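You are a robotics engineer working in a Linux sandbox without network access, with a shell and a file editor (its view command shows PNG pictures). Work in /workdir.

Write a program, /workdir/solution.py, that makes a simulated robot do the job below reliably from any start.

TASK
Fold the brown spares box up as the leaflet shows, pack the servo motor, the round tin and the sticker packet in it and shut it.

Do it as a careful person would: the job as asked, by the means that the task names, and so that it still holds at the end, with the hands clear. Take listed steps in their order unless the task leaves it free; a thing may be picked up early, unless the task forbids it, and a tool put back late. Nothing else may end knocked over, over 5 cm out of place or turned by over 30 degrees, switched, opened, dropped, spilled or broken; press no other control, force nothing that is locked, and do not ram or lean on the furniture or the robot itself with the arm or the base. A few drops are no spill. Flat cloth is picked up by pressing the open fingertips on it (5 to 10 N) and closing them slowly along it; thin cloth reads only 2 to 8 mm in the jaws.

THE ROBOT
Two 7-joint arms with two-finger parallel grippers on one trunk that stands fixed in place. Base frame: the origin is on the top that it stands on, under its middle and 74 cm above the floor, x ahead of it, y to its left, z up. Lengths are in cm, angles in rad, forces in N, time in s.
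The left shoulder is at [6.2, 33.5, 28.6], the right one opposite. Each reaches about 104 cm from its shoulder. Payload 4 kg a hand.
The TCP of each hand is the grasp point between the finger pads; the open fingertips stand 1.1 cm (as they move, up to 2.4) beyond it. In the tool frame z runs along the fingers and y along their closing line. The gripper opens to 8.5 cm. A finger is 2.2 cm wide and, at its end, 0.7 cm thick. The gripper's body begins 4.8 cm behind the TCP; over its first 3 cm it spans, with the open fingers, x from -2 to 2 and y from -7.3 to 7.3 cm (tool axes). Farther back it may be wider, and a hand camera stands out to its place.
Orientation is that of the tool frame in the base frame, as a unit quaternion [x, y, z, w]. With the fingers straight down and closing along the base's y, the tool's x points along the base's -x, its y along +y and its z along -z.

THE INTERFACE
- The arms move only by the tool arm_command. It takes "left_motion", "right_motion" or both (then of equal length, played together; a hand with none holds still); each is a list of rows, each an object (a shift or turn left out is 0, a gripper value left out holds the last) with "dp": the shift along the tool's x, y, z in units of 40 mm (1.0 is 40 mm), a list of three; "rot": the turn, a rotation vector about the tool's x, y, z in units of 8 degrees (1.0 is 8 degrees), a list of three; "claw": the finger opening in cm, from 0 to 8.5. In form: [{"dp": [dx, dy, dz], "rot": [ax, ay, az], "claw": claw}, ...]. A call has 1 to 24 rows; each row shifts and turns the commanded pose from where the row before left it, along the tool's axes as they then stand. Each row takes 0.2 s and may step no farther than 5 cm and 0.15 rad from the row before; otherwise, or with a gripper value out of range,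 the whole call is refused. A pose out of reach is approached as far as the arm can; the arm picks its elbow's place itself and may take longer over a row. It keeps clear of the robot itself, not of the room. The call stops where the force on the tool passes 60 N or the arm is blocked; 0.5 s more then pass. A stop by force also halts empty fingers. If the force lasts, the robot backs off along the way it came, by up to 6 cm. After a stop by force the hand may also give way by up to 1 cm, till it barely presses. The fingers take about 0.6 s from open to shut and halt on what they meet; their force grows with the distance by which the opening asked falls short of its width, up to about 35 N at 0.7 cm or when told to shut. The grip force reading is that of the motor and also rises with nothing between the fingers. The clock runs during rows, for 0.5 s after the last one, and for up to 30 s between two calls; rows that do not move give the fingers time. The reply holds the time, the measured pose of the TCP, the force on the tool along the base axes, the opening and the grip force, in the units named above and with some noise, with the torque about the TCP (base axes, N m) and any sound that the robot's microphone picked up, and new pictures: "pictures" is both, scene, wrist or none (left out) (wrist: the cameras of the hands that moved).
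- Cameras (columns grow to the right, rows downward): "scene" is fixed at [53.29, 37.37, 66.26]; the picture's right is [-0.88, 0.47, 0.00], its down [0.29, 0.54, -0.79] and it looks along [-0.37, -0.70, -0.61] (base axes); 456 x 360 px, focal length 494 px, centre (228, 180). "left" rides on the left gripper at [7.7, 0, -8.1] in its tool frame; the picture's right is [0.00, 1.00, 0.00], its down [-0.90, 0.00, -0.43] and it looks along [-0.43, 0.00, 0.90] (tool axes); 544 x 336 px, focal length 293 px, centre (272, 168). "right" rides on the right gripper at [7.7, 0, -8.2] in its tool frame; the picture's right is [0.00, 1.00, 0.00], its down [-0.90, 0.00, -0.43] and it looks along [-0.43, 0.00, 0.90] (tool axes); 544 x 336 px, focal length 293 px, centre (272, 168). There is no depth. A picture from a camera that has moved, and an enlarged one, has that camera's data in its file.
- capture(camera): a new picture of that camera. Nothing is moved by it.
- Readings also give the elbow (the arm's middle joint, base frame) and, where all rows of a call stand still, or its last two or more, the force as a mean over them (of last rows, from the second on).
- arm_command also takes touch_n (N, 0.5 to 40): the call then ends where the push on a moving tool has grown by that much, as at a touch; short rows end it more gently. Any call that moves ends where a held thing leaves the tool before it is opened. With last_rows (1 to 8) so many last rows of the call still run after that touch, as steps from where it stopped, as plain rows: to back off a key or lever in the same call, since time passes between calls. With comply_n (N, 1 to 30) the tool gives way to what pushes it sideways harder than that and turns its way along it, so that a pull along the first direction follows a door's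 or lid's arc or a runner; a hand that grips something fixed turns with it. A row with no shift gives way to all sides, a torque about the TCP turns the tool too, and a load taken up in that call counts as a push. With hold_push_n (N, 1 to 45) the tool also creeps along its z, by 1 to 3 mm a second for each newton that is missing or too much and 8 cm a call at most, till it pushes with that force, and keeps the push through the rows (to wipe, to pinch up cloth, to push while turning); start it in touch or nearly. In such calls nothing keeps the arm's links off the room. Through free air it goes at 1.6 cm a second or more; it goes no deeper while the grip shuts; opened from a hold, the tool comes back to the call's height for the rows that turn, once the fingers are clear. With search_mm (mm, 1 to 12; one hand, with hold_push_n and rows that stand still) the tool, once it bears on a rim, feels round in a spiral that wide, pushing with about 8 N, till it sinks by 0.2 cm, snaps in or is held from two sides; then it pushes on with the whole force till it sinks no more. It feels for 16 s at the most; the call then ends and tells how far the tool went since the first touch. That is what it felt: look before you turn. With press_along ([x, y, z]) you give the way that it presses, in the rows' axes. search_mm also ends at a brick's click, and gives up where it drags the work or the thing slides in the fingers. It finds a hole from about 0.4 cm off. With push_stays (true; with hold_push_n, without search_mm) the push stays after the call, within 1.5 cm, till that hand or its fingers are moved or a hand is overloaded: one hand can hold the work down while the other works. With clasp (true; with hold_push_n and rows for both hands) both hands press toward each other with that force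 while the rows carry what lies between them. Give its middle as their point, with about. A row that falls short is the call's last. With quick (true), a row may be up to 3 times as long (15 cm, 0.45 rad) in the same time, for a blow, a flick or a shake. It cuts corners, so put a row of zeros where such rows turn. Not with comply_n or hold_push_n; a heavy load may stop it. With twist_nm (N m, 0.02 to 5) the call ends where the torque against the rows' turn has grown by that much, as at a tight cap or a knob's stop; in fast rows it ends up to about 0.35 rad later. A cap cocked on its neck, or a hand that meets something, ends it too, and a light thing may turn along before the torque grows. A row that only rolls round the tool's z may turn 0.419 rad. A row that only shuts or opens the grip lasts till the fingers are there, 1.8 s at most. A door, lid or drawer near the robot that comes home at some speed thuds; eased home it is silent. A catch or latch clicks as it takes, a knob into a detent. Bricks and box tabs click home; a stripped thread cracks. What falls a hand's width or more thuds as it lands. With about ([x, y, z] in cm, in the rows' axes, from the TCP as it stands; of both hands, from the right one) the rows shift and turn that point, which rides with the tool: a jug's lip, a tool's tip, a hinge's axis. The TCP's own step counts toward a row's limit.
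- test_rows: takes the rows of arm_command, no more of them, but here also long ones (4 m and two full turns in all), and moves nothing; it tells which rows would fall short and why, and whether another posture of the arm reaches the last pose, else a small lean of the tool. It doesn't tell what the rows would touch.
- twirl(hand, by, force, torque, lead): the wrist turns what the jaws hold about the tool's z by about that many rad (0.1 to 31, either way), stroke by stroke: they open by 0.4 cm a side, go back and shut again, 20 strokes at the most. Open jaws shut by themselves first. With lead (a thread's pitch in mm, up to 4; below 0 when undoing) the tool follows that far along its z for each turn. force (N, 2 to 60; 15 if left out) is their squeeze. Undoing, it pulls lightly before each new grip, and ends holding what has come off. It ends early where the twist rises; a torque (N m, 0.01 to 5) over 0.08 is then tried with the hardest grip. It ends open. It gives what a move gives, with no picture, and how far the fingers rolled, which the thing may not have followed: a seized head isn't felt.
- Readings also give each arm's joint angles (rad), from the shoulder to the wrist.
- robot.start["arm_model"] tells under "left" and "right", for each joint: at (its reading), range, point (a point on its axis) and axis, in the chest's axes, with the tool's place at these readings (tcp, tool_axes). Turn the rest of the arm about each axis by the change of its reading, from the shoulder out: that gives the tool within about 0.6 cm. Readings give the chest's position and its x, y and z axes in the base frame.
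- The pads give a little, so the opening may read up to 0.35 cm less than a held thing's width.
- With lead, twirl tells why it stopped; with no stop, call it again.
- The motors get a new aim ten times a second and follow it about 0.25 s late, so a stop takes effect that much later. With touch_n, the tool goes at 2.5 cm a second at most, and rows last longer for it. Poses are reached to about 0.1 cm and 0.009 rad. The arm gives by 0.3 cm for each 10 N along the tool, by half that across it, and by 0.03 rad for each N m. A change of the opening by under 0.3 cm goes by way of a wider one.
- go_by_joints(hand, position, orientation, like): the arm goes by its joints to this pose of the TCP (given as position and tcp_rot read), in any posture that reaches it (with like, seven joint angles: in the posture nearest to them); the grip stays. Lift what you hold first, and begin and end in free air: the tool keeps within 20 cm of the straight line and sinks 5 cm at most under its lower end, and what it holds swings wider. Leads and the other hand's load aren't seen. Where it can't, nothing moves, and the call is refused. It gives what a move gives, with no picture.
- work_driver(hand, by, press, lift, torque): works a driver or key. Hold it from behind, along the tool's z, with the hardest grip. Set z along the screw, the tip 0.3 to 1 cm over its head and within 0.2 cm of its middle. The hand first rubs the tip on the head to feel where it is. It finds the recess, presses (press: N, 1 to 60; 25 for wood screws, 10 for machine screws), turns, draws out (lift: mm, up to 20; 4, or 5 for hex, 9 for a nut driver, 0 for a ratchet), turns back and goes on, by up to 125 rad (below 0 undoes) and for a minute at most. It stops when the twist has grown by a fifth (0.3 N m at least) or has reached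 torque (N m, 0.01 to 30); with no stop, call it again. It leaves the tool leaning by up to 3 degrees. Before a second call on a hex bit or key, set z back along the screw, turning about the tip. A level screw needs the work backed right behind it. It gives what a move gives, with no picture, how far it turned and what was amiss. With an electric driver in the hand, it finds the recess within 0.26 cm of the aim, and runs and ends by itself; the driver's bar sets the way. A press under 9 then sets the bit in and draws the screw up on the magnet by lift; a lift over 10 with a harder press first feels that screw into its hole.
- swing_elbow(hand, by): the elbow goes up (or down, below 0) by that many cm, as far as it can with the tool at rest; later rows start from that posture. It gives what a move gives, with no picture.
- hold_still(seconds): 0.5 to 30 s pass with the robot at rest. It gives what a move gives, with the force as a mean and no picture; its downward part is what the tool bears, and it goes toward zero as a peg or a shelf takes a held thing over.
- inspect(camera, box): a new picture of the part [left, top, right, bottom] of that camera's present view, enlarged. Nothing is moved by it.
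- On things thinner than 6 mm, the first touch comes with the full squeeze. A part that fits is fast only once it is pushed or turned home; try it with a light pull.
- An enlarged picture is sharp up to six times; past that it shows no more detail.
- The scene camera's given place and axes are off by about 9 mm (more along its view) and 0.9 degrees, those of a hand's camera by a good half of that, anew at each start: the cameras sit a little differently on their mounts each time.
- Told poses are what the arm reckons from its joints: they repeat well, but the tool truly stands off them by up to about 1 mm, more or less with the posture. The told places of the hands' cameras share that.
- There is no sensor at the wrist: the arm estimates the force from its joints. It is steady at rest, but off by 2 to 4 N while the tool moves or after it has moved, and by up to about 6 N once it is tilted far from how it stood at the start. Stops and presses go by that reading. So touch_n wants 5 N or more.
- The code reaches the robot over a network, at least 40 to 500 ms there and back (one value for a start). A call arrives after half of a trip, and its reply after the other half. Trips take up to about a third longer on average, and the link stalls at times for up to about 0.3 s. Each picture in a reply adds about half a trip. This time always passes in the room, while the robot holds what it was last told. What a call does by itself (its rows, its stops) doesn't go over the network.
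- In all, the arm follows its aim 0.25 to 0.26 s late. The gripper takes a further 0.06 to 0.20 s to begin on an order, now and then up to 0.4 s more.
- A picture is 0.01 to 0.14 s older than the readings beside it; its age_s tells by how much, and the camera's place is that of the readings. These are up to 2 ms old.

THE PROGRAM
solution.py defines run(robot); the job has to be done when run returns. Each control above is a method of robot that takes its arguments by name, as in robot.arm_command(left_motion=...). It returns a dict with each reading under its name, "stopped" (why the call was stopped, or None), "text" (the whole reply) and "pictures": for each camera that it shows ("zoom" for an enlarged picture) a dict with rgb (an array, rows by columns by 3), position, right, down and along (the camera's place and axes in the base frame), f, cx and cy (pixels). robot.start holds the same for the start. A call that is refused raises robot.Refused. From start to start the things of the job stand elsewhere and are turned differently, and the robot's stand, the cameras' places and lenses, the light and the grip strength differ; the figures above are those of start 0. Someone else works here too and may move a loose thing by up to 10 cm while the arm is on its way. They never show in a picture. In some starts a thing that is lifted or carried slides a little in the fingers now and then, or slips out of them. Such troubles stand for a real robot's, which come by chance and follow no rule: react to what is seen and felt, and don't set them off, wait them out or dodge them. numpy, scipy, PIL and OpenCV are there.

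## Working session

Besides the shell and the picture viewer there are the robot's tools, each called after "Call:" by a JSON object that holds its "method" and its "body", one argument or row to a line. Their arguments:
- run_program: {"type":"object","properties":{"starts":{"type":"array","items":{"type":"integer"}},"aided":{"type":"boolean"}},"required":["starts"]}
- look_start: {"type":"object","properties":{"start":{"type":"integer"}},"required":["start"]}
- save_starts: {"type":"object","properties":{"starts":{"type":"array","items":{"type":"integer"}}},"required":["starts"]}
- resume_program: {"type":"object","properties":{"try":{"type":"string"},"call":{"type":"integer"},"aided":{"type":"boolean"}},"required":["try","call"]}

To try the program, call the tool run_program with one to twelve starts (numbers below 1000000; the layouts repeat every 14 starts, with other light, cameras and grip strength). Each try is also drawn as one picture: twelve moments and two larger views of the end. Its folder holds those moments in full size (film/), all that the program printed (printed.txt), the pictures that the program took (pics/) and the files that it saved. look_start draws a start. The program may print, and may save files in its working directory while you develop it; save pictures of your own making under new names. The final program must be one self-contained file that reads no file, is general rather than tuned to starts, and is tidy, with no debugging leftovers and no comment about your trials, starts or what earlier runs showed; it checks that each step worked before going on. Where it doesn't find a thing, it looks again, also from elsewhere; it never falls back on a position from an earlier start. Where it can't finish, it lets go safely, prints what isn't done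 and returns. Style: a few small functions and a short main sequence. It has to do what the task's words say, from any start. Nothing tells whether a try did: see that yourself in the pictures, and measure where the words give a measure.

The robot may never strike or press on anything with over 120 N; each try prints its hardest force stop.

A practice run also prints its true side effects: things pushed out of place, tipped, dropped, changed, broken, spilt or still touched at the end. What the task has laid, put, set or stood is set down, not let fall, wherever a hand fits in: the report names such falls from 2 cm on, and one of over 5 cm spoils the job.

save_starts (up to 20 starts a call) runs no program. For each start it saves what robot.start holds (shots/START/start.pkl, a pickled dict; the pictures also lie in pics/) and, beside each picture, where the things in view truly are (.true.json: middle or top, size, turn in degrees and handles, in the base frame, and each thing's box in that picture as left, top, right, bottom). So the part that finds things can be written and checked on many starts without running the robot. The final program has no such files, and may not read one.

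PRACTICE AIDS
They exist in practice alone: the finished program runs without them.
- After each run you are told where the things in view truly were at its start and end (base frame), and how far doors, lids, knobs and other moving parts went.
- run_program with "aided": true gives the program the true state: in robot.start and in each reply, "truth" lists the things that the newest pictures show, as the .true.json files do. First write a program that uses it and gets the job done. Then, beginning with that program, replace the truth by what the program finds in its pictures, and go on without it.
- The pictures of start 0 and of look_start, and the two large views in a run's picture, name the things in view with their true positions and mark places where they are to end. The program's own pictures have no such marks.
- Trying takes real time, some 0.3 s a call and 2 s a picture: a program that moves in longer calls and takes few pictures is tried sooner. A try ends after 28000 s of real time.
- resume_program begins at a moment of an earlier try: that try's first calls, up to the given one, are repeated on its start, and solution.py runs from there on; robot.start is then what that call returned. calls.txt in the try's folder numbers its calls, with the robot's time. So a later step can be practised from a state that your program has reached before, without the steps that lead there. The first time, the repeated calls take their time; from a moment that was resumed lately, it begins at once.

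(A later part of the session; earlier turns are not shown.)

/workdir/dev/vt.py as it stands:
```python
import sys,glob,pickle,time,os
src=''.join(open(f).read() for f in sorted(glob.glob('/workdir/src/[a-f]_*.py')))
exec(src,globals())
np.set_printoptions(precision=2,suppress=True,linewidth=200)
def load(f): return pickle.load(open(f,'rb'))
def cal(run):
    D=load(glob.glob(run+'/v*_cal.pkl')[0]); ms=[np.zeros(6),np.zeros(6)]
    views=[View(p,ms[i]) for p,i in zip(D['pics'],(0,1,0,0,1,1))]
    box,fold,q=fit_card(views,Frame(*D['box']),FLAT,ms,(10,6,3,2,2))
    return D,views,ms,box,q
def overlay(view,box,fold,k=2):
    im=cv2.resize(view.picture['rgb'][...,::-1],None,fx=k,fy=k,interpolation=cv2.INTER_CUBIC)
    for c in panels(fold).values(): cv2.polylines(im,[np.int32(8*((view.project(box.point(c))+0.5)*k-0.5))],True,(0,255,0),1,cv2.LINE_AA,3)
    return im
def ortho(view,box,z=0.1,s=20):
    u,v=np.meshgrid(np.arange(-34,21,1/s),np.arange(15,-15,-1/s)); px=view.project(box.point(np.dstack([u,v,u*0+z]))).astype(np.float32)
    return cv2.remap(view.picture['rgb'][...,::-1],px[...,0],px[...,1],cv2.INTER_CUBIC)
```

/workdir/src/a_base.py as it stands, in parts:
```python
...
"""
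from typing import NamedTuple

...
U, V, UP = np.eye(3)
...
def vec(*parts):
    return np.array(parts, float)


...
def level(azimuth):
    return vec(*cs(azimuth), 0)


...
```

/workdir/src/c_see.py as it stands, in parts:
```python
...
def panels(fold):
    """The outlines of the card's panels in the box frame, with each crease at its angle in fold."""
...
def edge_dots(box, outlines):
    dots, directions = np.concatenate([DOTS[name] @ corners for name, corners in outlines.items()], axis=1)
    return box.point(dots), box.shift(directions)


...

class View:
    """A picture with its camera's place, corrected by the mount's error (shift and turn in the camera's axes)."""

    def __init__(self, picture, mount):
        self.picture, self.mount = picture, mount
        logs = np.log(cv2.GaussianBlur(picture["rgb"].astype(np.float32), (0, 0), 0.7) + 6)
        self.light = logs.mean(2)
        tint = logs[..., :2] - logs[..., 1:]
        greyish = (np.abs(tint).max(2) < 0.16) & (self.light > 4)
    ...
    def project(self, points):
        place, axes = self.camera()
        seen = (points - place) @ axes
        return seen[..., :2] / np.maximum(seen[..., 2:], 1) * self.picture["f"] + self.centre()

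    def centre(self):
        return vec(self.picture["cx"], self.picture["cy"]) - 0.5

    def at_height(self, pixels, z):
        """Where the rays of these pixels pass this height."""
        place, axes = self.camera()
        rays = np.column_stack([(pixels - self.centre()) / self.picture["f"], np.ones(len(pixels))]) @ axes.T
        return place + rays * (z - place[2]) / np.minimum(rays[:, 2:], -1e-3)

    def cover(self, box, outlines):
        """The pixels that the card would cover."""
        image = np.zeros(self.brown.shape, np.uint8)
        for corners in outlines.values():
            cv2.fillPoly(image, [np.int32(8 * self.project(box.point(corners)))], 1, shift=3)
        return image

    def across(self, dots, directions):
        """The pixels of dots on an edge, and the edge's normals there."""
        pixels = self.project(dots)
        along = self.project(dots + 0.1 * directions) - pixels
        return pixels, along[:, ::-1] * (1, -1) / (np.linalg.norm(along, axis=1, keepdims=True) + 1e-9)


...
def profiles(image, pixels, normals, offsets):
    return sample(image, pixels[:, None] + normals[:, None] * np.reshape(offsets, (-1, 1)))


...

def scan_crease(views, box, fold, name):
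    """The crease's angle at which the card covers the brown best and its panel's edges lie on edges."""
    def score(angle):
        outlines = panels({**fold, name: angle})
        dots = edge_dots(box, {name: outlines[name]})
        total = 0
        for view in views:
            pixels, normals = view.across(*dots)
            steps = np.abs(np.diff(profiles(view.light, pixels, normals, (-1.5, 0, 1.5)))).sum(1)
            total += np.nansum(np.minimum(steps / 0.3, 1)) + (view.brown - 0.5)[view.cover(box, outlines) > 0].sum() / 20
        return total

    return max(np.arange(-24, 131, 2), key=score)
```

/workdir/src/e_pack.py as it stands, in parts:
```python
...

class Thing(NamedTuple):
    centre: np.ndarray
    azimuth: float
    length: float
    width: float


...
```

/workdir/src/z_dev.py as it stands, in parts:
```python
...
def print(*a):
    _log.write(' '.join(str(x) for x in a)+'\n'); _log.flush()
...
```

View /workdir/pics/m.png

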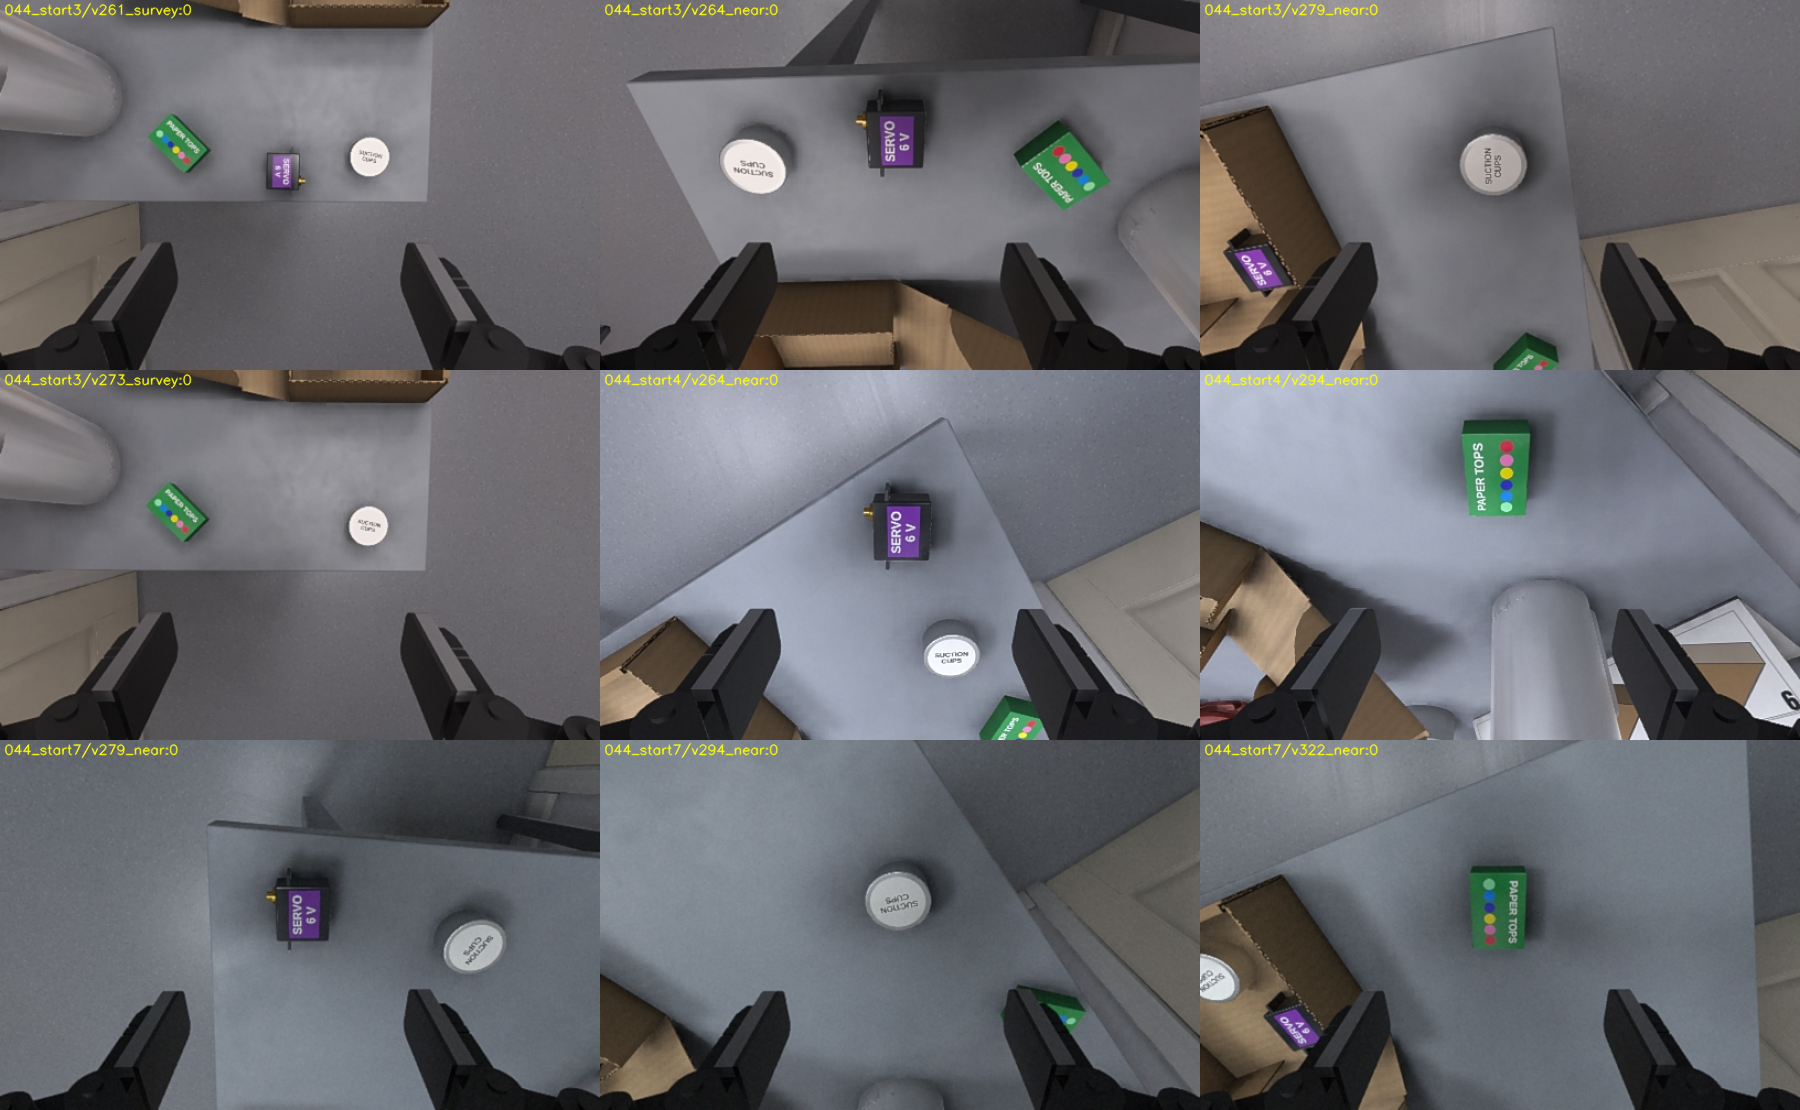

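```bash
cd /workdir; python3 - <<'E'
s=open('src/c_see.py').read()
old=s[s.index("    def at_height(self, pixels, z):"):s.index("    def cover(")]
s=s.replace(old,'''    def from_above(self, image, z, outside=0):
        """The image as it would lie on the table's grid at this height."""
        pixels = np.float32(np.clip(self.project(GRID + z * UP), -9, 9999))
        return cv2.remap(np.float32(image), pixels, None, cv2.INTER_LINEAR, borderValue=outside)

''')
s=s.replace('''        return seen[..., :2] / np.maximum(seen[..., 2:], 1) * self.picture["f"] + self.centre()

    def centre(self):
        return vec(self.picture["cx"], self.picture["cy"]) - 0.5
''','''        centre = vec(self.picture["cx"], self.picture["cy"]) - 0.5
        return centre + self.picture["f"] * seen[..., :2] / np.maximum(seen[..., 2:], 1)
''')
s=s.replace('''class View:''','''CELL = 0.125
GRID = np.dstack(np.meshgrid(np.arange(-4, 60, CELL), np.arange(-66, 66, CELL), 0.0))


class View:''')
old=s[s.index("def scan_crease"):]
s=s.replace(old,'''def scan_creases(views, box, fold, names, step=2):
    """The angles of these creases at which the card covers the brown best and their panels' edges lie on edges."""
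    def score(trial):
        outlines = panels({**fold, **trial})
        dots = edge_dots(box, {name: outlines[name] for name in names})
        total = 0
        for view in views:
            pixels, normals = view.across(*dots)
            steps = np.abs(np.diff(profiles(view.light, pixels, normals, (-1.5, 0, 1.5)))).sum(1)
            total += np.nansum(np.minimum(steps / 0.3, 1)) + (view.brown[view.cover(box, outlines) > 0] - 0.5).sum() / 20
        return total

    return max((dict(zip(names, angles)) for angles in product(range(-24, 125, step), repeat=len(names))), key=score)


class Thing(NamedTuple):
    """Something to pack, as seen on the table; under a doubt of 1 the sighting is sure."""
    centre: np.ndarray
    azimuth: float
    doubt: float


def find_patch(mask, length, width):
    """The patch of a mask on the grid that is most like a rectangle of this size."""
    things = [Thing(vec(0, 0, 0), 0, np.inf)]
    for contour in cv2.findContours(np.uint8(mask), cv2.RETR_EXTERNAL, cv2.CHAIN_APPROX_SIMPLE)[0]:
        centre, sides, angle = cv2.minAreaRect(contour)
        if cv2.contourArea(contour) * CELL ** 2 > 0.2 * length * width:
            misfit = abs(max(sides) * CELL / length - 1) + abs(min(sides) * CELL / width - 1)
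            things.append(Thing(GRID[0, 0] + CELL * vec(*centre, 0), angle + 90 * (sides[0] < sides[1]), misfit / 0.3))
    return min(things, key=lambda thing: thing.doubt)


def footprint(view, mask, height):
    mask = cv2.morphologyEx(np.uint8(mask), cv2.MORPH_CLOSE, np.ones((5, 5)))
    return np.minimum(view.from_above(mask, 0), view.from_above(mask, height)) > 0.5


def find_packet(view):
    return find_patch(footprint(view, (view.red < -0.3) & (view.yellow > 0), 1.8), 5.5, 3.6)


def find_servo(view):
    """Goes by the purple label, or with more doubt by the black case."""
    purple = cv2.morphologyEx(np.uint8((view.red > 0.2) & (view.yellow < -0.35)), cv2.MORPH_CLOSE, np.ones((5, 5)))
    label = find_patch(view.from_above(purple, 2) > 0.5, 3.2, 2.1)
    case = find_patch(footprint(view, (view.light < np.median(view.light) - 0.7) & (view.brown < 0.4), 2), 4.8, 3.8)
    return label if label.doubt < 2.5 else case._replace(doubt=1.5 + case.doubt)


def find_tin(view):
    """Looks for a disc of the tin's size that is paler than what lies all round it."""
    tint = np.hypot(view.red, view.yellow)
    light, pale = (view.from_above(image, 2, np.nan) for image in (view.light, view.light - 2 * np.maximum(tint - 0.1, 0)))

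    def shifted(image, radius, azimuth):
        return np.roll(image, np.int32(np.round(-radius / CELL * level(azimuth)[1::-1])), (0, 1))

    steps = [np.clip(shifted(pale, 1.6, azimuth) - shifted(light, 2.4, azimuth), -0.3, 0.3) for azimuth in range(0, 360, 15)]
    score = cv2.GaussianBlur(np.nan_to_num(np.mean(steps, 0) + np.min(steps, 0)), (0, 0), 1.5)
    return Thing(GRID[np.unravel_index(score.argmax(), score.shape)], 0, 0.2 / max(score.max(), 1e-6))
''')
open('src/c_see.py','w').write(s)
s=open('src/a_base.py').read()
s=s.replace("from typing import","from itertools import product\nfrom typing import")
open('src/a_base.py','w').write(s)
s=open('src/e_pack.py').read()
old=s[s.index("class Thing"):s.index("SLOTS =")]
open('src/e_pack.py','w').write(s.replace(old,''))
E
cat > /tmp/t.py <<'E'
exec(open('/workdir/dev/vt.py').read())
F={'servo motor':find_servo,'round tin':find_tin,'sticker packet':find_packet}
for run in ('044_start3','044_start4','044_start7','041_start0'):
    run='/workdir/runs/'+run; D,views,ms,box,q=cal(run); print(run[-10:])
    fs=sorted(glob.glob(run+'/v*_survey.pkl')+glob.glob(run+'/v*_near.pkl'))
    fs=[(f,0,1) for f in fs[:7]]+[(f,i,i) for f in sorted(glob.glob(run+'/v*_look.pkl'))[-3:] for i in (0,1)]
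    for f,i,m in fs:
        D=load(f); v=View(D['pics'][i],ms[m]); out=[]; t=time.time()
        for k,fn in F.items():
            x=fn(v); T=D['things'].get(k)
            if T: e=x.centre[:2]-T['centre'][:2]; out.append(f'{k[:3]} {np.linalg.norm(e):.1f}/{(x.azimuth-T["yaw"]+90)%180-90 if k[0]!="r" else 0:.0f} d{x.doubt:.1f}')
            else: out.append(f'({k[:3]} d{x.doubt:.1f})')
        print('  ',f.split('/')[-1][1:8],i,' | '.join(out))
print(time.time()-t)
E
python3 /tmp/t.py
```

```text
044_start3
   261_sur 0 ser 0.3/2 d0.2 | rou 0.2/0 d0.4 | sti 0.3/0 d0.3
   264_nea 0 ser 0.3/2 d0.2 | rou 0.1/0 d0.4 | sti 0.3/0 d0.2
   273_sur 0 ser 42.0/-43 d18.5 | rou 0.2/0 d0.4 | sti 0.3/0 d0.2
   276_sur 0 ser 42.0/-43 d18.5 | rou 0.2/0 d0.4 | sti 0.3/0 d0.2
   279_nea 0 ser 0.3/0 d0.7 | rou 0.2/0 d0.4 | sti 1.3/-90 d1.7
   288_sur 0 ser 41.9/-43 d18.6 | rou 26.2/0 d2.0 | sti 0.3/0 d0.3
   291_sur 0 ser 41.8/-43 d18.5 | rou 26.1/0 d2.0 | sti 0.3/0 d0.3
   258_loo 0 ser 0.6/2 d0.6 | rou 0.4/0 d0.4 | sti 42.0/45 dinf
   258_loo 1 ser 57.6/36 d14.0 | rou 69.6/0 d1.4 | sti 2.0/45 d1.6
   319_loo 0 ser 0.5/0 d0.7 | rou 0.2/0 d0.3 | sti 0.4/0 d0.9
   319_loo 1 ser 0.1/0 d0.6 | rou 0.4/0 d0.4 | sti 0.5/0 d0.3
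   344_loo 0 ser 28.4/-54 d5.6 | rou 22.7/0 d1.5 | sti 36.5/0 dinf
   344_loo 1 ser 45.0/-56 d14.7 | rou 30.0/0 d1.3 | sti 36.5/0 dinf
044_start4
   261_sur 0 ser 0.3/-2 d0.2 | rou 0.2/0 d0.4 | sti 0.1/1 d0.1
   264_nea 0 ser 0.3/-0 d0.4 | rou 0.3/0 d0.4 | sti 1.1/-86 d1.3
   273_sur 0 ser 42.0/-43 d18.2 | rou 0.2/0 d0.4 | sti 0.1/1 d0.1
   276_sur 0 ser 42.0/-43 d18.2 | rou 0.2/0 d0.4 | sti 0.1/1 d0.1
   279_nea 0 ser 1.3/-42 d1.3 | rou 0.2/0 d0.4 | sti 0.2/-1 d0.2
   288_sur 0 ser 42.1/-43 d18.2 | rou 30.4/0 d2.0 | sti 0.1/1 d0.1
   291_sur 0 ser 42.1/-43 d18.2 | rou 30.3/0 d1.9 | sti 0.1/1 d0.1
   258_loo 0 ser 0.7/-11 d1.3 | rou 0.3/0 d0.4 | sti 0.2/2 d0.3
   258_loo 1 ser 65.0/-21 d8.7 | rou 19.6/0 d1.8 | sti 46.6/51 dinf
   319_loo 0 ser 0.4/0 d0.9 | rou 0.2/0 d0.3 | sti 0.5/-1 d1.1
   319_loo 1 ser 0.2/0 d0.7 | rou 0.2/0 d0.4 | sti 0.3/-1 d0.3
   344_loo 0 ser 39.0/-82 d10.5 | rou 32.2/0 d1.2 | sti 36.2/-1 dinf
   344_loo 1 ser 42.5/-54 d9.8 | rou 50.2/0 d1.9 | sti 36.2/-1 dinf
044_start7
   276_sur 0 ser 0.5/1 d0.5 | rou 0.4/0 d0.3 | sti 0.3/2 d0.1
   279_nea 0 ser 0.5/-1 d0.4 | rou 0.2/0 d0.4 | sti 52.3/-37 dinf
   288_sur 0 ser 42.9/-42 d17.9 | rou 0.4/0 d0.3 | sti 0.3/-0 d0.2
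   291_sur 0 ser 42.9/-42 d17.9 | rou 0.4/0 d0.3 | sti 0.3/-1 d0.2
   294_nea 0 ser 41.2/1 d13.5 | rou 0.1/0 d0.4 | sti 52.3/-37 dinf
   304_sur 0 ser 46.4/41 d17.9 | rou 35.3/0 d1.6 | sti 0.3/1 d0.2
   307_sur 0 ser 46.4/41 d17.8 | rou 35.3/0 d1.6 | sti 0.3/1 d0.2
   273_loo 0 ser 0.8/1 d1.0 | rou 0.6/0 d0.4 | sti 0.4/1 d0.4
   273_loo 1 ser 58.1/-42 d3.9 | rou 66.6/0 d1.3 | sti 52.3/-37 dinf
   335_loo 0 ser 0.5/0 d1.3 | rou 0.1/0 d0.4 | sti 0.2/-1 d0.4
   335_loo 1 ser 0.3/0 d0.4 | rou 0.2/0 d0.4 | sti 0.6/-1 d0.4
   359_loo 0 ser 41.9/-82 d6.2 | rou 48.1/0 d1.3 | sti 36.1/-1 dinf
   359_loo 1 ser 35.1/47 d3.7 | rou 44.2/0 d1.4 | sti 36.1/-1 dinf
041_start0
   259_sur 0 ser 0.3/2 d0.9 | rou 0.2/0 d0.4 | sti 0.1/-0 d0.0
   262_nea 0 ser 0.5/1 d0.4 | rou 0.1/0 d0.4 | sti 0.2/0 d0.1
   271_sur 0 ser 41.8/-44 d18.0 | rou 0.2/0 d0.4 | sti 0.1/1 d0.1
   274_sur 0 ser 41.8/-44 d17.9 | rou 0.2/0 d0.4 | sti 0.1/-0 d0.1
   277_nea 0 ser 0.7/0 d0.6 | rou 0.3/0 d0.4 | sti 0.9/1 d1.2
   286_sur 0 ser 41.7/-43 d17.8 | rou 30.7/0 d1.9 | sti 0.0/-0 d0.0
   289_sur 0 ser 41.7/-43 d17.8 | rou 30.7/0 d1.9 | sti 0.0/-0 d0.1
   256_loo 0 ser 0.5/1 d1.0 | rou 0.2/0 d0.4 | sti 0.2/-1 d0.1
   256_loo 1 ser 56.1/25 d9.1 | rou 68.1/0 d1.4 | sti 48.6/33 dinf
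   306_loo 0 ser 0.2/0 d1.1 | rou 0.1/0 d0.4 | sti 0.7/-1 d1.0
   306_loo 1 ser 0.6/0 d0.8 | rou 0.2/0 d0.4 | sti 0.4/1 d0.4
   331_loo 0 ser 29.4/-55 d4.5 | rou 28.1/0 d1.4 | sti 36.3/-1 dinf
   331_loo 1 ser 43.2/-53 d9.5 | rou 48.9/0 d1.4 | sti 36.3/-1 dinf
0.17407011985778809
```

```bash
cd /workdir; ls; ls src dev; wc -l src/*; cat dev/mk.sh dev/logs.sh; cat src/a_base.py src/b_arm.py
```

```text
__pycache__
dev
log.txt
pics
runs
shots
solution.py
src
start0
dev:
dry.py
e1.py
e10.py
e11.py
e2.py
e3.py
e4.py
e5.py
e6.py
e7.py
e8.py
e9.py
kin.py
last.sh
lib.py
lib0.py
logs.sh
mk.sh
mont.py
ortho.py
pv.py
st.py
vt.py

src:
a_base.py
b_arm.py
c_see.py
d_fold.py
e_pack.py
f_main.py
z_aid.py
z_dev.py
z_x.py
  109 src/a_base.py
  139 src/b_arm.py
  228 src/c_see.py
  282 src/d_fold.py
   43 src/e_pack.py
   87 src/f_main.py
   20 src/z_aid.py
   72 src/z_dev.py
    8 src/z_x.py
  988 total
#!/bin/bash
cd /workdir; cat "$@" > solution.py; python3 -m py_compile solution.py
#!/bin/bash
# logs.sh N : logs of the newest N runs
cd /workdir/runs; for d in $(ls -d [0-9]* | tail -${1:-1}); do echo "== $d"; cut -c1-${2:-220} $d/log.txt | awk '{printf "%s | ",$0}END{print ""}'; done
"""Folds the brown spares box, packs the servo motor, the tin and the sticker packet in it and shuts it.

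Lengths are in cm, angles in degrees. The box frame has its origin under the middle of the box's floor,
u toward the front wall, v along that wall and z up. A name's + or - tells its side in v.
"""
from itertools import product
from typing import NamedTuple

import cv2
import numpy as np
from scipy.ndimage import gaussian_filter1d, map_coordinates
from scipy.optimize import least_squares
from scipy.spatial.transform import Rotation

U, V, UP = np.eye(3)
FRONT, SIDE, WALL, LID, FLAP = 7.46, 8.09, 5.31, 14.21, 4.65
UPPER_ARM, FOREARM, HAND = 42.08, 31.44, 30.95


class Trouble(Exception):
    """A step cannot be done."""


# ---------------------------------------------------------------- geometry

def vec(*parts):
    return np.array(parts, float)


def cs(angle):
    return np.cos(np.radians(angle)), np.sin(np.radians(angle))


def level(azimuth):
    return vec(*cs(azimuth), 0)


def slope(angle):
    """The direction in the u-z plane that rises by this angle."""
    c, s = cs(angle)
    return vec(c, 0, s)


def azimuth_of(d):
    return np.degrees(np.arctan2(d[1], d[0]))


def turn(axis, angle):
    return Rotation.from_rotvec(np.radians(angle) * axis).as_matrix()


def hand_axes(camera, lean=0, toward=None):
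    """Fingers down with the camera at this azimuth, then the wrist leant toward it, or toward another."""
    toward = camera if toward is None else toward
    return turn(level(toward + 90), lean) @ turn(UP, camera) @ np.diag([1.0, -1, -1])


def axes_from(x, z):
    return np.column_stack([x, np.cross(z, x), z])


class Way(NamedTuple):
    """A waypoint: the TCP's place, the tool's axes and the opening."""
    p: np.ndarray
    R: np.ndarray
    claw: float

    def moved(self, shift):
        return self._replace(p=self.p + shift)

    def back(self, distance):
        return self.moved(-distance * self.R[:, 2])

    def above(self, height):
        return self.moved(UP * max(0, height - self.p[2]))

    def opened(self, claw):
        return self._replace(claw=claw)


def tip_way(p, R, claw=0, at=(0, 0, 0)):
    """The waypoint that puts a point of the tool, measured from between the fingertips, on p."""
    reach = 5.7 * np.sqrt(1 - (claw / 11.4 - 0.11) ** 2) - 3.305
    return Way(np.asarray(p, float) - R @ (np.asarray(at) + reach * UP), R, claw)


class Frame:
    """Where the box lies on the table."""

    def __init__(self, x, y, azimuth):
        self.pose = vec(x, y, azimuth)
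        self.origin, self.azimuth, self.R = vec(x, y, 0), azimuth, turn(UP, azimuth)

    def point(self, p):
        return self.origin + self.shift(p)

    def shift(self, d):
        return np.asarray(d, float) @ self.R.T

    def local(self, p):
        return (p - self.origin) @ self.R

    def way(self, p, R, claw=0, at=(0, 0, 0)):
        return tip_way(self.point(p), self.R @ R, claw, at)

    def tcp_way(self, p, R, claw=0):
        return Way(self.point(p), self.R @ R, claw)


# ---------------------------------------------------------------- arms

class Arm:
    """One arm with its hand and camera; aim is the pose last commanded."""

    def __init__(self, robot, name, side):
        self.robot, self.name, self.side = robot, name, side
        self.shoulder = vec(6, 33 * side, 28.58)
        self.mount = np.zeros(6)
        self.clicks = 0
        self.call("hold_still", seconds=0.5)
        self.aim = self.pose

    def call(self, control, **arguments):
        reply = getattr(self.robot, control)(**arguments)
        self.note(reply)
        return reply

    def note(self, reply):
        axes = Rotation.from_quat(reply[self.name + "_tcp_rot"]).as_matrix()
        self.pose = Way(vec(*reply[self.name + "_position"]), axes, reply[self.name + "_opening"])
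        self.clicks += reply["text"].count("click")

    def settle(self):
        self.aim = self.pose.opened(self.aim.claw)

    def posture(self, way):
        """The joint angles for a waypoint with the elbow up."""
        d = way.p - HAND * way.R[:, 2] - self.shoulder
        span = np.clip(np.linalg.norm(d), 12, UPPER_ARM + FOREARM - 0.1)
        heading = np.arctan2(d[1], d[0])
        elbow = np.arccos((span ** 2 - UPPER_ARM ** 2 - FOREARM ** 2) / (2 * UPPER_ARM * FOREARM))
        pitch = np.arctan2(np.hypot(d[0], d[1]), d[2])
        pitch -= np.arccos((UPPER_ARM ** 2 + span ** 2 - FOREARM ** 2) / (2 * UPPER_ARM * span))
        forearm = Rotation.from_euler("ZY", [heading, pitch + elbow])
        roll, bend, spin = (forearm.inv() * Rotation.from_matrix(way.R * vec(-1, -1, 1))).as_euler("ZYZ")
        return vec(-self.side * heading, pitch, 0, elbow, self.side * roll, bend, self.side * spin)

    def jump(self, way):
        """Goes by the joints through free air, which also sets the elbow up again."""
        reply = self.call("go_by_joints", hand=self.name, position=way.p.tolist(),
                          orientation=Rotation.from_matrix(way.R).as_quat().tolist(), like=self.posture(way).tolist())
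        self.settle()
        if reply["stopped"]:
            raise Trouble(f"the {self.name} arm was {reply['stopped']}")

    def run(self, ways, **options):
        """Sends one row for each waypoint. Returns why the call stopped, or None."""
        reply = self.call("arm_command", **{self.name + "_motion": rows_through(self.aim, ways)}, **options)
        self.aim = ways[-1]
        if "out of reach" in reply["text"]:
            self.settle()
            raise Trouble(f"a pose is out of the {self.name} arm's reach")
        return reply["stopped"]

    def go(self, *path, step=2.0, swing=0.12, holding=False, **options):
        """Moves through the waypoints. Returns False if a thing being held was lost on the way."""
        ways = subdivide(self.aim, path, step, swing)
        while ways:
            stopped = self.run(ways[:24], **options)
            if not stopped:
                ways = ways[24:]
                continue
            self.settle()
            if "held thing left" not in stopped:
                raise Trouble(f"the {self.name} arm was {stopped}")
            if holding:
                return False
            row = int(stopped.split("row ")[1].split()[0])
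            ways = subdivide(self.aim, ways[row - 1:], 4.5, 0.145)
        return True

    def grip(self, claw, rows=3):
        self.go(*[self.aim.opened(claw)] * rows)
        return self.pose.claw

    def touch(self, direction, depth, force=6):
        """Feels along a direction. Returns whether it met something."""
        start = self.aim
        ways = subdivide(start, [start.moved(direction * depth)], max(0.25, depth / 23), 0.1)
        stopped = self.run(ways, touch_n=force)
        if stopped:
            self.aim = start.moved(direction * ((self.pose.p - start.p) @ direction))
        return bool(stopped)

    def press(self, force, stay=True, rows=5, along=-UP):
        self.go(*[self.aim] * rows, hold_push_n=force, push_stays=stay, press_along=(along @ self.aim.R).tolist())
        self.settle()

    def rise(self, height=16):
        self.go(self.aim.above(height), step=3)

    def travel(self, way, height):
        """Up to this height, across and down on the waypoint."""
        self.go(self.aim.above(height), way.above(height), way, step=3)

    def enter(self, way, height=18):
        """From free air to over the waypoint and down on it."""
        self.jump(way.above(height))
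        self.go(way.above(height), way, step=3)

    def wait(self, seconds):
        self.call("hold_still", seconds=seconds)

    def view(self):
        return View(self.robot.capture(camera=self.name)["pictures"][self.name], self.mount)


def subdivide(start, path, step, swing, least=1):
    """Waypoints along the path that lie no more than step cm and swing rad apart."""
    ways = []
    for end in path:
        shift, spin = end.p - start.p, Rotation.from_matrix(start.R.T @ end.R).as_rotvec()
        count = max(least, int(np.ceil(max(np.linalg.norm(shift) / step, np.linalg.norm(spin) / swing))))
        for share in np.arange(1, count + 1) / count:
            ways.append(Way(start.p + share * shift, start.R @ Rotation.from_rotvec(share * spin).as_matrix(), end.claw))
        start = end
    return ways


def rows_through(start, ways):
    return [{"dp": ((b.p - a.p) @ a.R / 4).tolist(),
             "rot": (Rotation.from_matrix(a.R.T @ b.R).as_rotvec(degrees=True) / 8).tolist(),
             "claw": float(np.clip(b.claw, 0, 8.5))} for a, b in zip([start] + ways, ways)]


def go_together(arms, ends):
    """Moves both hands in step, each to its waypoint."""
    count = max(len(subdivide(arm.aim, [end], 2, 0.1)) for arm, end in zip(arms, ends))
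    motions = {arm.name + "_motion": rows_through(arm.aim, subdivide(arm.aim, [end], 2, 0.1, count))
               for arm, end in zip(arms, ends)}
    reply = arms[0].robot.arm_command(**motions)
    for arm, end in zip(arms, ends):
        arm.note(reply)
        arm.aim = arm.pose.opened(end.claw) if reply["stopped"] else end
    if reply["stopped"]:
        raise Trouble(f"the arms were {reply['stopped']}")
```

```bash
cd /workdir; cat src/c_see.py
```

```text
# ---------------------------------------------------------------- the card's shape

def mirrored(*half):
    return list(half) + [(r, -w) for r, w in reversed(half)]


EAR = [(0, 0.2), (5.9, 0.2), (5.9, 4.15), (4, 5.13), (0, 5.13)]
WING = [(0, 0.3), (1.7, 1.2), (3.3, 3.2), (4.6, 5.6), (4.6, 12.05), (0, 13.95)]
# name: (parent, crease's place in the parent, direction in the parent, outline as (from the crease, along it))
PANELS = {"front wall": ("floor", (FRONT, 0), (1, 0), mirrored((0, 8.2), (WALL, 8.2))),
          "wall top": ("front wall", (WALL, 0), (1, 0), mirrored((0, 8.0), (0.49, 8.0))),
          "inner wall": ("wall top", (0.49, 0), (1, 0), mirrored((0, 7.85), (5.1, 7.6))),
          "back wall": ("floor", (-FRONT, 0), (-1, 0), mirrored((0, 8.2), (WALL, 8.2))),
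          "lid": ("back wall", (WALL, 0), (1, 0), mirrored((0, 7.72), (LID, 7.72))),
          "flap": ("lid", (LID, 0), (1, 0), mirrored((0, 7.4), (FLAP, 6.1)))}
for mark, sign in (("+", 1), ("-", -1)):
    PANELS["side" + mark] = ("floor", (0, sign * SIDE), (0, sign), mirrored((0, 7.21), (WALL, 7.21)))
    PANELS["front ear" + mark] = ("side" + mark, (0, 7.21), (0, 1), EAR)
    PANELS["back ear" + mark] = ("side" + mark, (0, -7.21), (0, -1), EAR)
    PANELS["wing" + mark] = ("lid", (0, sign * 7.72), (0, sign), WING)


def panels(fold):
    """The outlines of the card's panels in the box frame, with each crease at its angle in fold."""
    frames = {"floor": (0.1 * UP, U, V, UP)}
    outlines = {"floor": vec(*[(u, v, 0.1) for u, v in mirrored((-FRONT, SIDE), (FRONT, SIDE))])}
    for name, (parent, (r, w), (ahead, aside), outline) in PANELS.items():
        origin, out, along, inside = frames[parent]
        origin = origin + r * out + w * along
        out, along = ahead * out + aside * along, along if ahead else out
        c, s = cs(fold[name])
        out, inside = c * out + s * inside, c * inside - s * out
        frames[name] = origin, out, along, inside
        outlines[name] = origin + np.array(outline) @ np.array([out, along])
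    return outlines


def dots_on(corners):
    """Weights of the corners that give dots along an outline, and the outline's direction at each."""
    unit, dots, directions = np.eye(len(corners)), [], []
    for a, b in zip(unit, np.roll(unit, -1, 0)):
        length = np.linalg.norm((b - a) @ corners)
        count = int(length / 0.7) + 1
        dots += [a + (b - a) * (k + 0.5) / count for k in range(count)]
        directions += [(b - a) / length] * count
    return np.array([dots, directions])


FLAT = dict.fromkeys(PANELS, 0.0)
DOTS = {name: dots_on(corners) for name, corners in panels(FLAT).items()}


def edge_dots(box, outlines):
    dots, directions = np.concatenate([DOTS[name] @ corners for name, corners in outlines.items()], axis=1)
    return box.point(dots), box.shift(directions)


# ---------------------------------------------------------------- seeing

CELL = 0.125
GRID = np.dstack(np.meshgrid(np.arange(-4, 60, CELL), np.arange(-66, 66, CELL), 0.0))


class View:
    """A picture with its camera's place, corrected by the mount's error (shift and turn in the camera's axes)."""

    def __init__(self, picture, mount):
        self.picture, self.mount = picture, mount
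        logs = np.log(cv2.GaussianBlur(picture["rgb"].astype(np.float32), (0, 0), 0.7) + 6)
        self.light = logs.mean(2)
        tint = logs[..., :2] - logs[..., 1:]
        greyish = (np.abs(tint).max(2) < 0.16) & (self.light > 4)
        self.red, self.yellow = np.moveaxis(tint - np.median(tint[greyish], axis=0), 2, 0)
        self.brown = np.clip(np.minimum(self.red + self.yellow, 3 * self.yellow) / 0.45, 0, 1)

    def camera(self):
        axes = np.column_stack([self.picture[name] for name in ("right", "down", "along")])
        return self.picture["position"] + axes @ self.mount[:3], axes @ turn(self.mount[3:], 1)

    def project(self, points):
        place, axes = self.camera()
        seen = (points - place) @ axes
        centre = vec(self.picture["cx"], self.picture["cy"]) - 0.5
        return centre + self.picture["f"] * seen[..., :2] / np.maximum(seen[..., 2:], 1)

    def from_above(self, image, z, outside=0):
        """The image as it would lie on the table's grid at this height."""
        pixels = np.float32(np.clip(self.project(GRID + z * UP), -9, 9999))
        return cv2.remap(np.float32(image), pixels, None, cv2.INTER_LINEAR, borderValue=outside)

    def cover(self, box, outlines):
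        """The pixels that the card would cover."""
        image = np.zeros(self.brown.shape, np.uint8)
        for corners in outlines.values():
            cv2.fillPoly(image, [np.int32(8 * self.project(box.point(corners)))], 1, shift=3)
        return image

    def across(self, dots, directions):
        """The pixels of dots on an edge, and the edge's normals there."""
        pixels = self.project(dots)
        along = self.project(dots + 0.1 * directions) - pixels
        return pixels, along[:, ::-1] * (1, -1) / (np.linalg.norm(along, axis=1, keepdims=True) + 1e-9)


def sample(image, pixels, outside=np.nan):
    return map_coordinates(image, [pixels[..., 1], pixels[..., 0]], output=float, order=1, cval=outside)


def profiles(image, pixels, normals, offsets):
    return sample(image, pixels[:, None] + normals[:, None] * np.reshape(offsets, (-1, 1)))


def search_card(views, fold, xs, ys, azimuths):
    """The place on this grid where the most of the card's shape falls on brown."""
    spots = np.vstack([share * corners + (1 - share) * corners.mean(0)
                       for corners in panels(fold).values() for share in (0.4, 0.9)])
    places = np.array([(x, y, 0) for x in xs for y in ys])
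    scores = np.zeros((len(azimuths), len(places)))
    for view in views:
        evidence = cv2.GaussianBlur(view.brown, (0, 0), 2) - 0.35
        for row, azimuth in zip(scores, azimuths):
            row += sample(evidence, view.project(places[:, None] + spots @ turn(UP, azimuth).T), 0).sum(1)
    row, column = np.unravel_index(scores.argmax(), scores.shape)
    return Frame(*places[column, :2], azimuths[row])


def match_outline(view, box, fold, reach):
    """Pairs the dots of the card's silhouette with the nearest ends of the brown within reach pixels."""
    outlines = panels(fold)
    pixels, normals = view.across(*edge_dots(box, outlines))
    side = profiles(view.cover(box, outlines), pixels, normals, (-3, 3)) @ (1, -1)
    normals = normals * np.sign(side)[:, None]
    offsets = np.arange(-reach - 3, reach + 3.1, 0.25)
    drop = np.nan_to_num(-4 * gaussian_filter1d(profiles(view.brown, pixels, normals, offsets), 4, order=1))
    best = (drop * np.exp(-(offsets / (2 * reach + 3)) ** 2)).argmax(1)
    rim = np.abs(side) > 0.9
    found = rim & (drop[np.arange(len(best)), best] > 0.1) & (np.abs(offsets[best]) <= reach)
    return np.flatnonzero(found), (pixels + normals * offsets[best, None])[found], normals[found], rim.sum()


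def fit_card(views, box, fold, mounts=(), reaches=(10, 5, 3, 2)):
    """Fits the box's place, its bent creases and these mounts to the silhouettes. Also returns the share that fits."""
    prior = np.concatenate([box.pose, list(fold.values()), *mounts])
    leeway = np.concatenate([(5, 5, 10), [3 if angle else 0.02 for angle in fold.values()], [0.15] * 6 * len(mounts)])

    def unpack(step):
        pose, angles, errors = np.split(prior + step * leeway, (3, 3 + len(fold)))
        for mount, error in zip(mounts, errors.reshape(-1, 6)):
            mount[:] = error
        return Frame(*pose), dict(zip(fold, angles))

    def misses(step):
        place, angles = unpack(step)
        dots, _ = edge_dots(place, panels(angles))
        gaps = np.concatenate([((view.project(dots[which]) - pixels) * normals).sum(1)
                               for view, (which, pixels, normals, _) in zip(views, matches)])
        return np.concatenate([gaps / (1 + (4 * gaps / reach) ** 2) ** 0.25, step])

    step = np.zeros(len(prior))
    for reach in reaches:
        matches = [match_outline(view, *unpack(step), reach) for view in views]
        step = least_squares(misses, step, method="lm", max_nfev=6 * len(prior)).x
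    place, angles = unpack(step)
    share = sum(len(match[0]) for match in matches) / max(1, sum(match[3] for match in matches))
    return place, {name: angles[name] if fold[name] else 0 for name in fold}, share


def scan_creases(views, box, fold, names, step=2):
    """The angles of these creases at which the card covers the brown best and their panels' edges lie on edges."""
    def score(trial):
        outlines = panels({**fold, **trial})
        dots = edge_dots(box, {name: outlines[name] for name in names})
        total = 0
        for view in views:
            pixels, normals = view.across(*dots)
            steps = np.abs(np.diff(profiles(view.light, pixels, normals, (-1.5, 0, 1.5)))).sum(1)
            total += np.nansum(np.minimum(steps / 0.3, 1)) + (view.brown[view.cover(box, outlines) > 0] - 0.5).sum() / 20
        return total

    return max((dict(zip(names, angles)) for angles in product(range(-24, 125, step), repeat=len(names))), key=score)


class Thing(NamedTuple):
    """Something to pack, as seen on the table; under a doubt of 1 the sighting is sure."""
    centre: np.ndarray
    azimuth: float
    doubt: float


def find_patch(mask, length, width):
    """The patch of a mask on the grid that is most like a rectangle of this size."""
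    things = [Thing(vec(0, 0, 0), 0, np.inf)]
    for contour in cv2.findContours(np.uint8(mask), cv2.RETR_EXTERNAL, cv2.CHAIN_APPROX_SIMPLE)[0]:
        centre, sides, angle = cv2.minAreaRect(contour)
        if cv2.contourArea(contour) * CELL ** 2 > 0.2 * length * width:
            misfit = abs(max(sides) * CELL / length - 1) + abs(min(sides) * CELL / width - 1)
            things.append(Thing(GRID[0, 0] + CELL * vec(*centre, 0), angle + 90 * (sides[0] < sides[1]), misfit / 0.3))
    return min(things, key=lambda thing: thing.doubt)


def footprint(view, mask, height):
    mask = cv2.morphologyEx(np.uint8(mask), cv2.MORPH_CLOSE, np.ones((5, 5)))
    return np.minimum(view.from_above(mask, 0), view.from_above(mask, height)) > 0.5


def find_packet(view):
    return find_patch(footprint(view, (view.red < -0.3) & (view.yellow > 0), 1.8), 5.5, 3.6)


def find_servo(view):
    """Goes by the purple label, or with more doubt by the black case."""
    purple = cv2.morphologyEx(np.uint8((view.red > 0.2) & (view.yellow < -0.35)), cv2.MORPH_CLOSE, np.ones((5, 5)))
    label = find_patch(view.from_above(purple, 2) > 0.5, 3.2, 2.1)
    case = find_patch(footprint(view, (view.light < np.median(view.light) - 0.7) & (view.brown < 0.4), 2), 4.8, 3.8)
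    return label if label.doubt < 2.5 else case._replace(doubt=1.5 + case.doubt)


def find_tin(view):
    """Looks for a disc of the tin's size that is paler than what lies all round it."""
    tint = np.hypot(view.red, view.yellow)
    light, pale = (view.from_above(image, 2, np.nan) for image in (view.light, view.light - 2 * np.maximum(tint - 0.1, 0)))

    def shifted(image, radius, azimuth):
        return np.roll(image, np.int32(np.round(-radius / CELL * level(azimuth)[1::-1])), (0, 1))

    steps = [np.clip(shifted(pale, 1.6, azimuth) - shifted(light, 2.4, azimuth), -0.3, 0.3) for azimuth in range(0, 360, 15)]
    score = cv2.GaussianBlur(np.nan_to_num(np.mean(steps, 0) + np.min(steps, 0)), (0, 0), 1.5)
    return Thing(GRID[np.unravel_index(score.argmax(), score.shape)], 0, 0.2 / max(score.max(), 1e-6))
```

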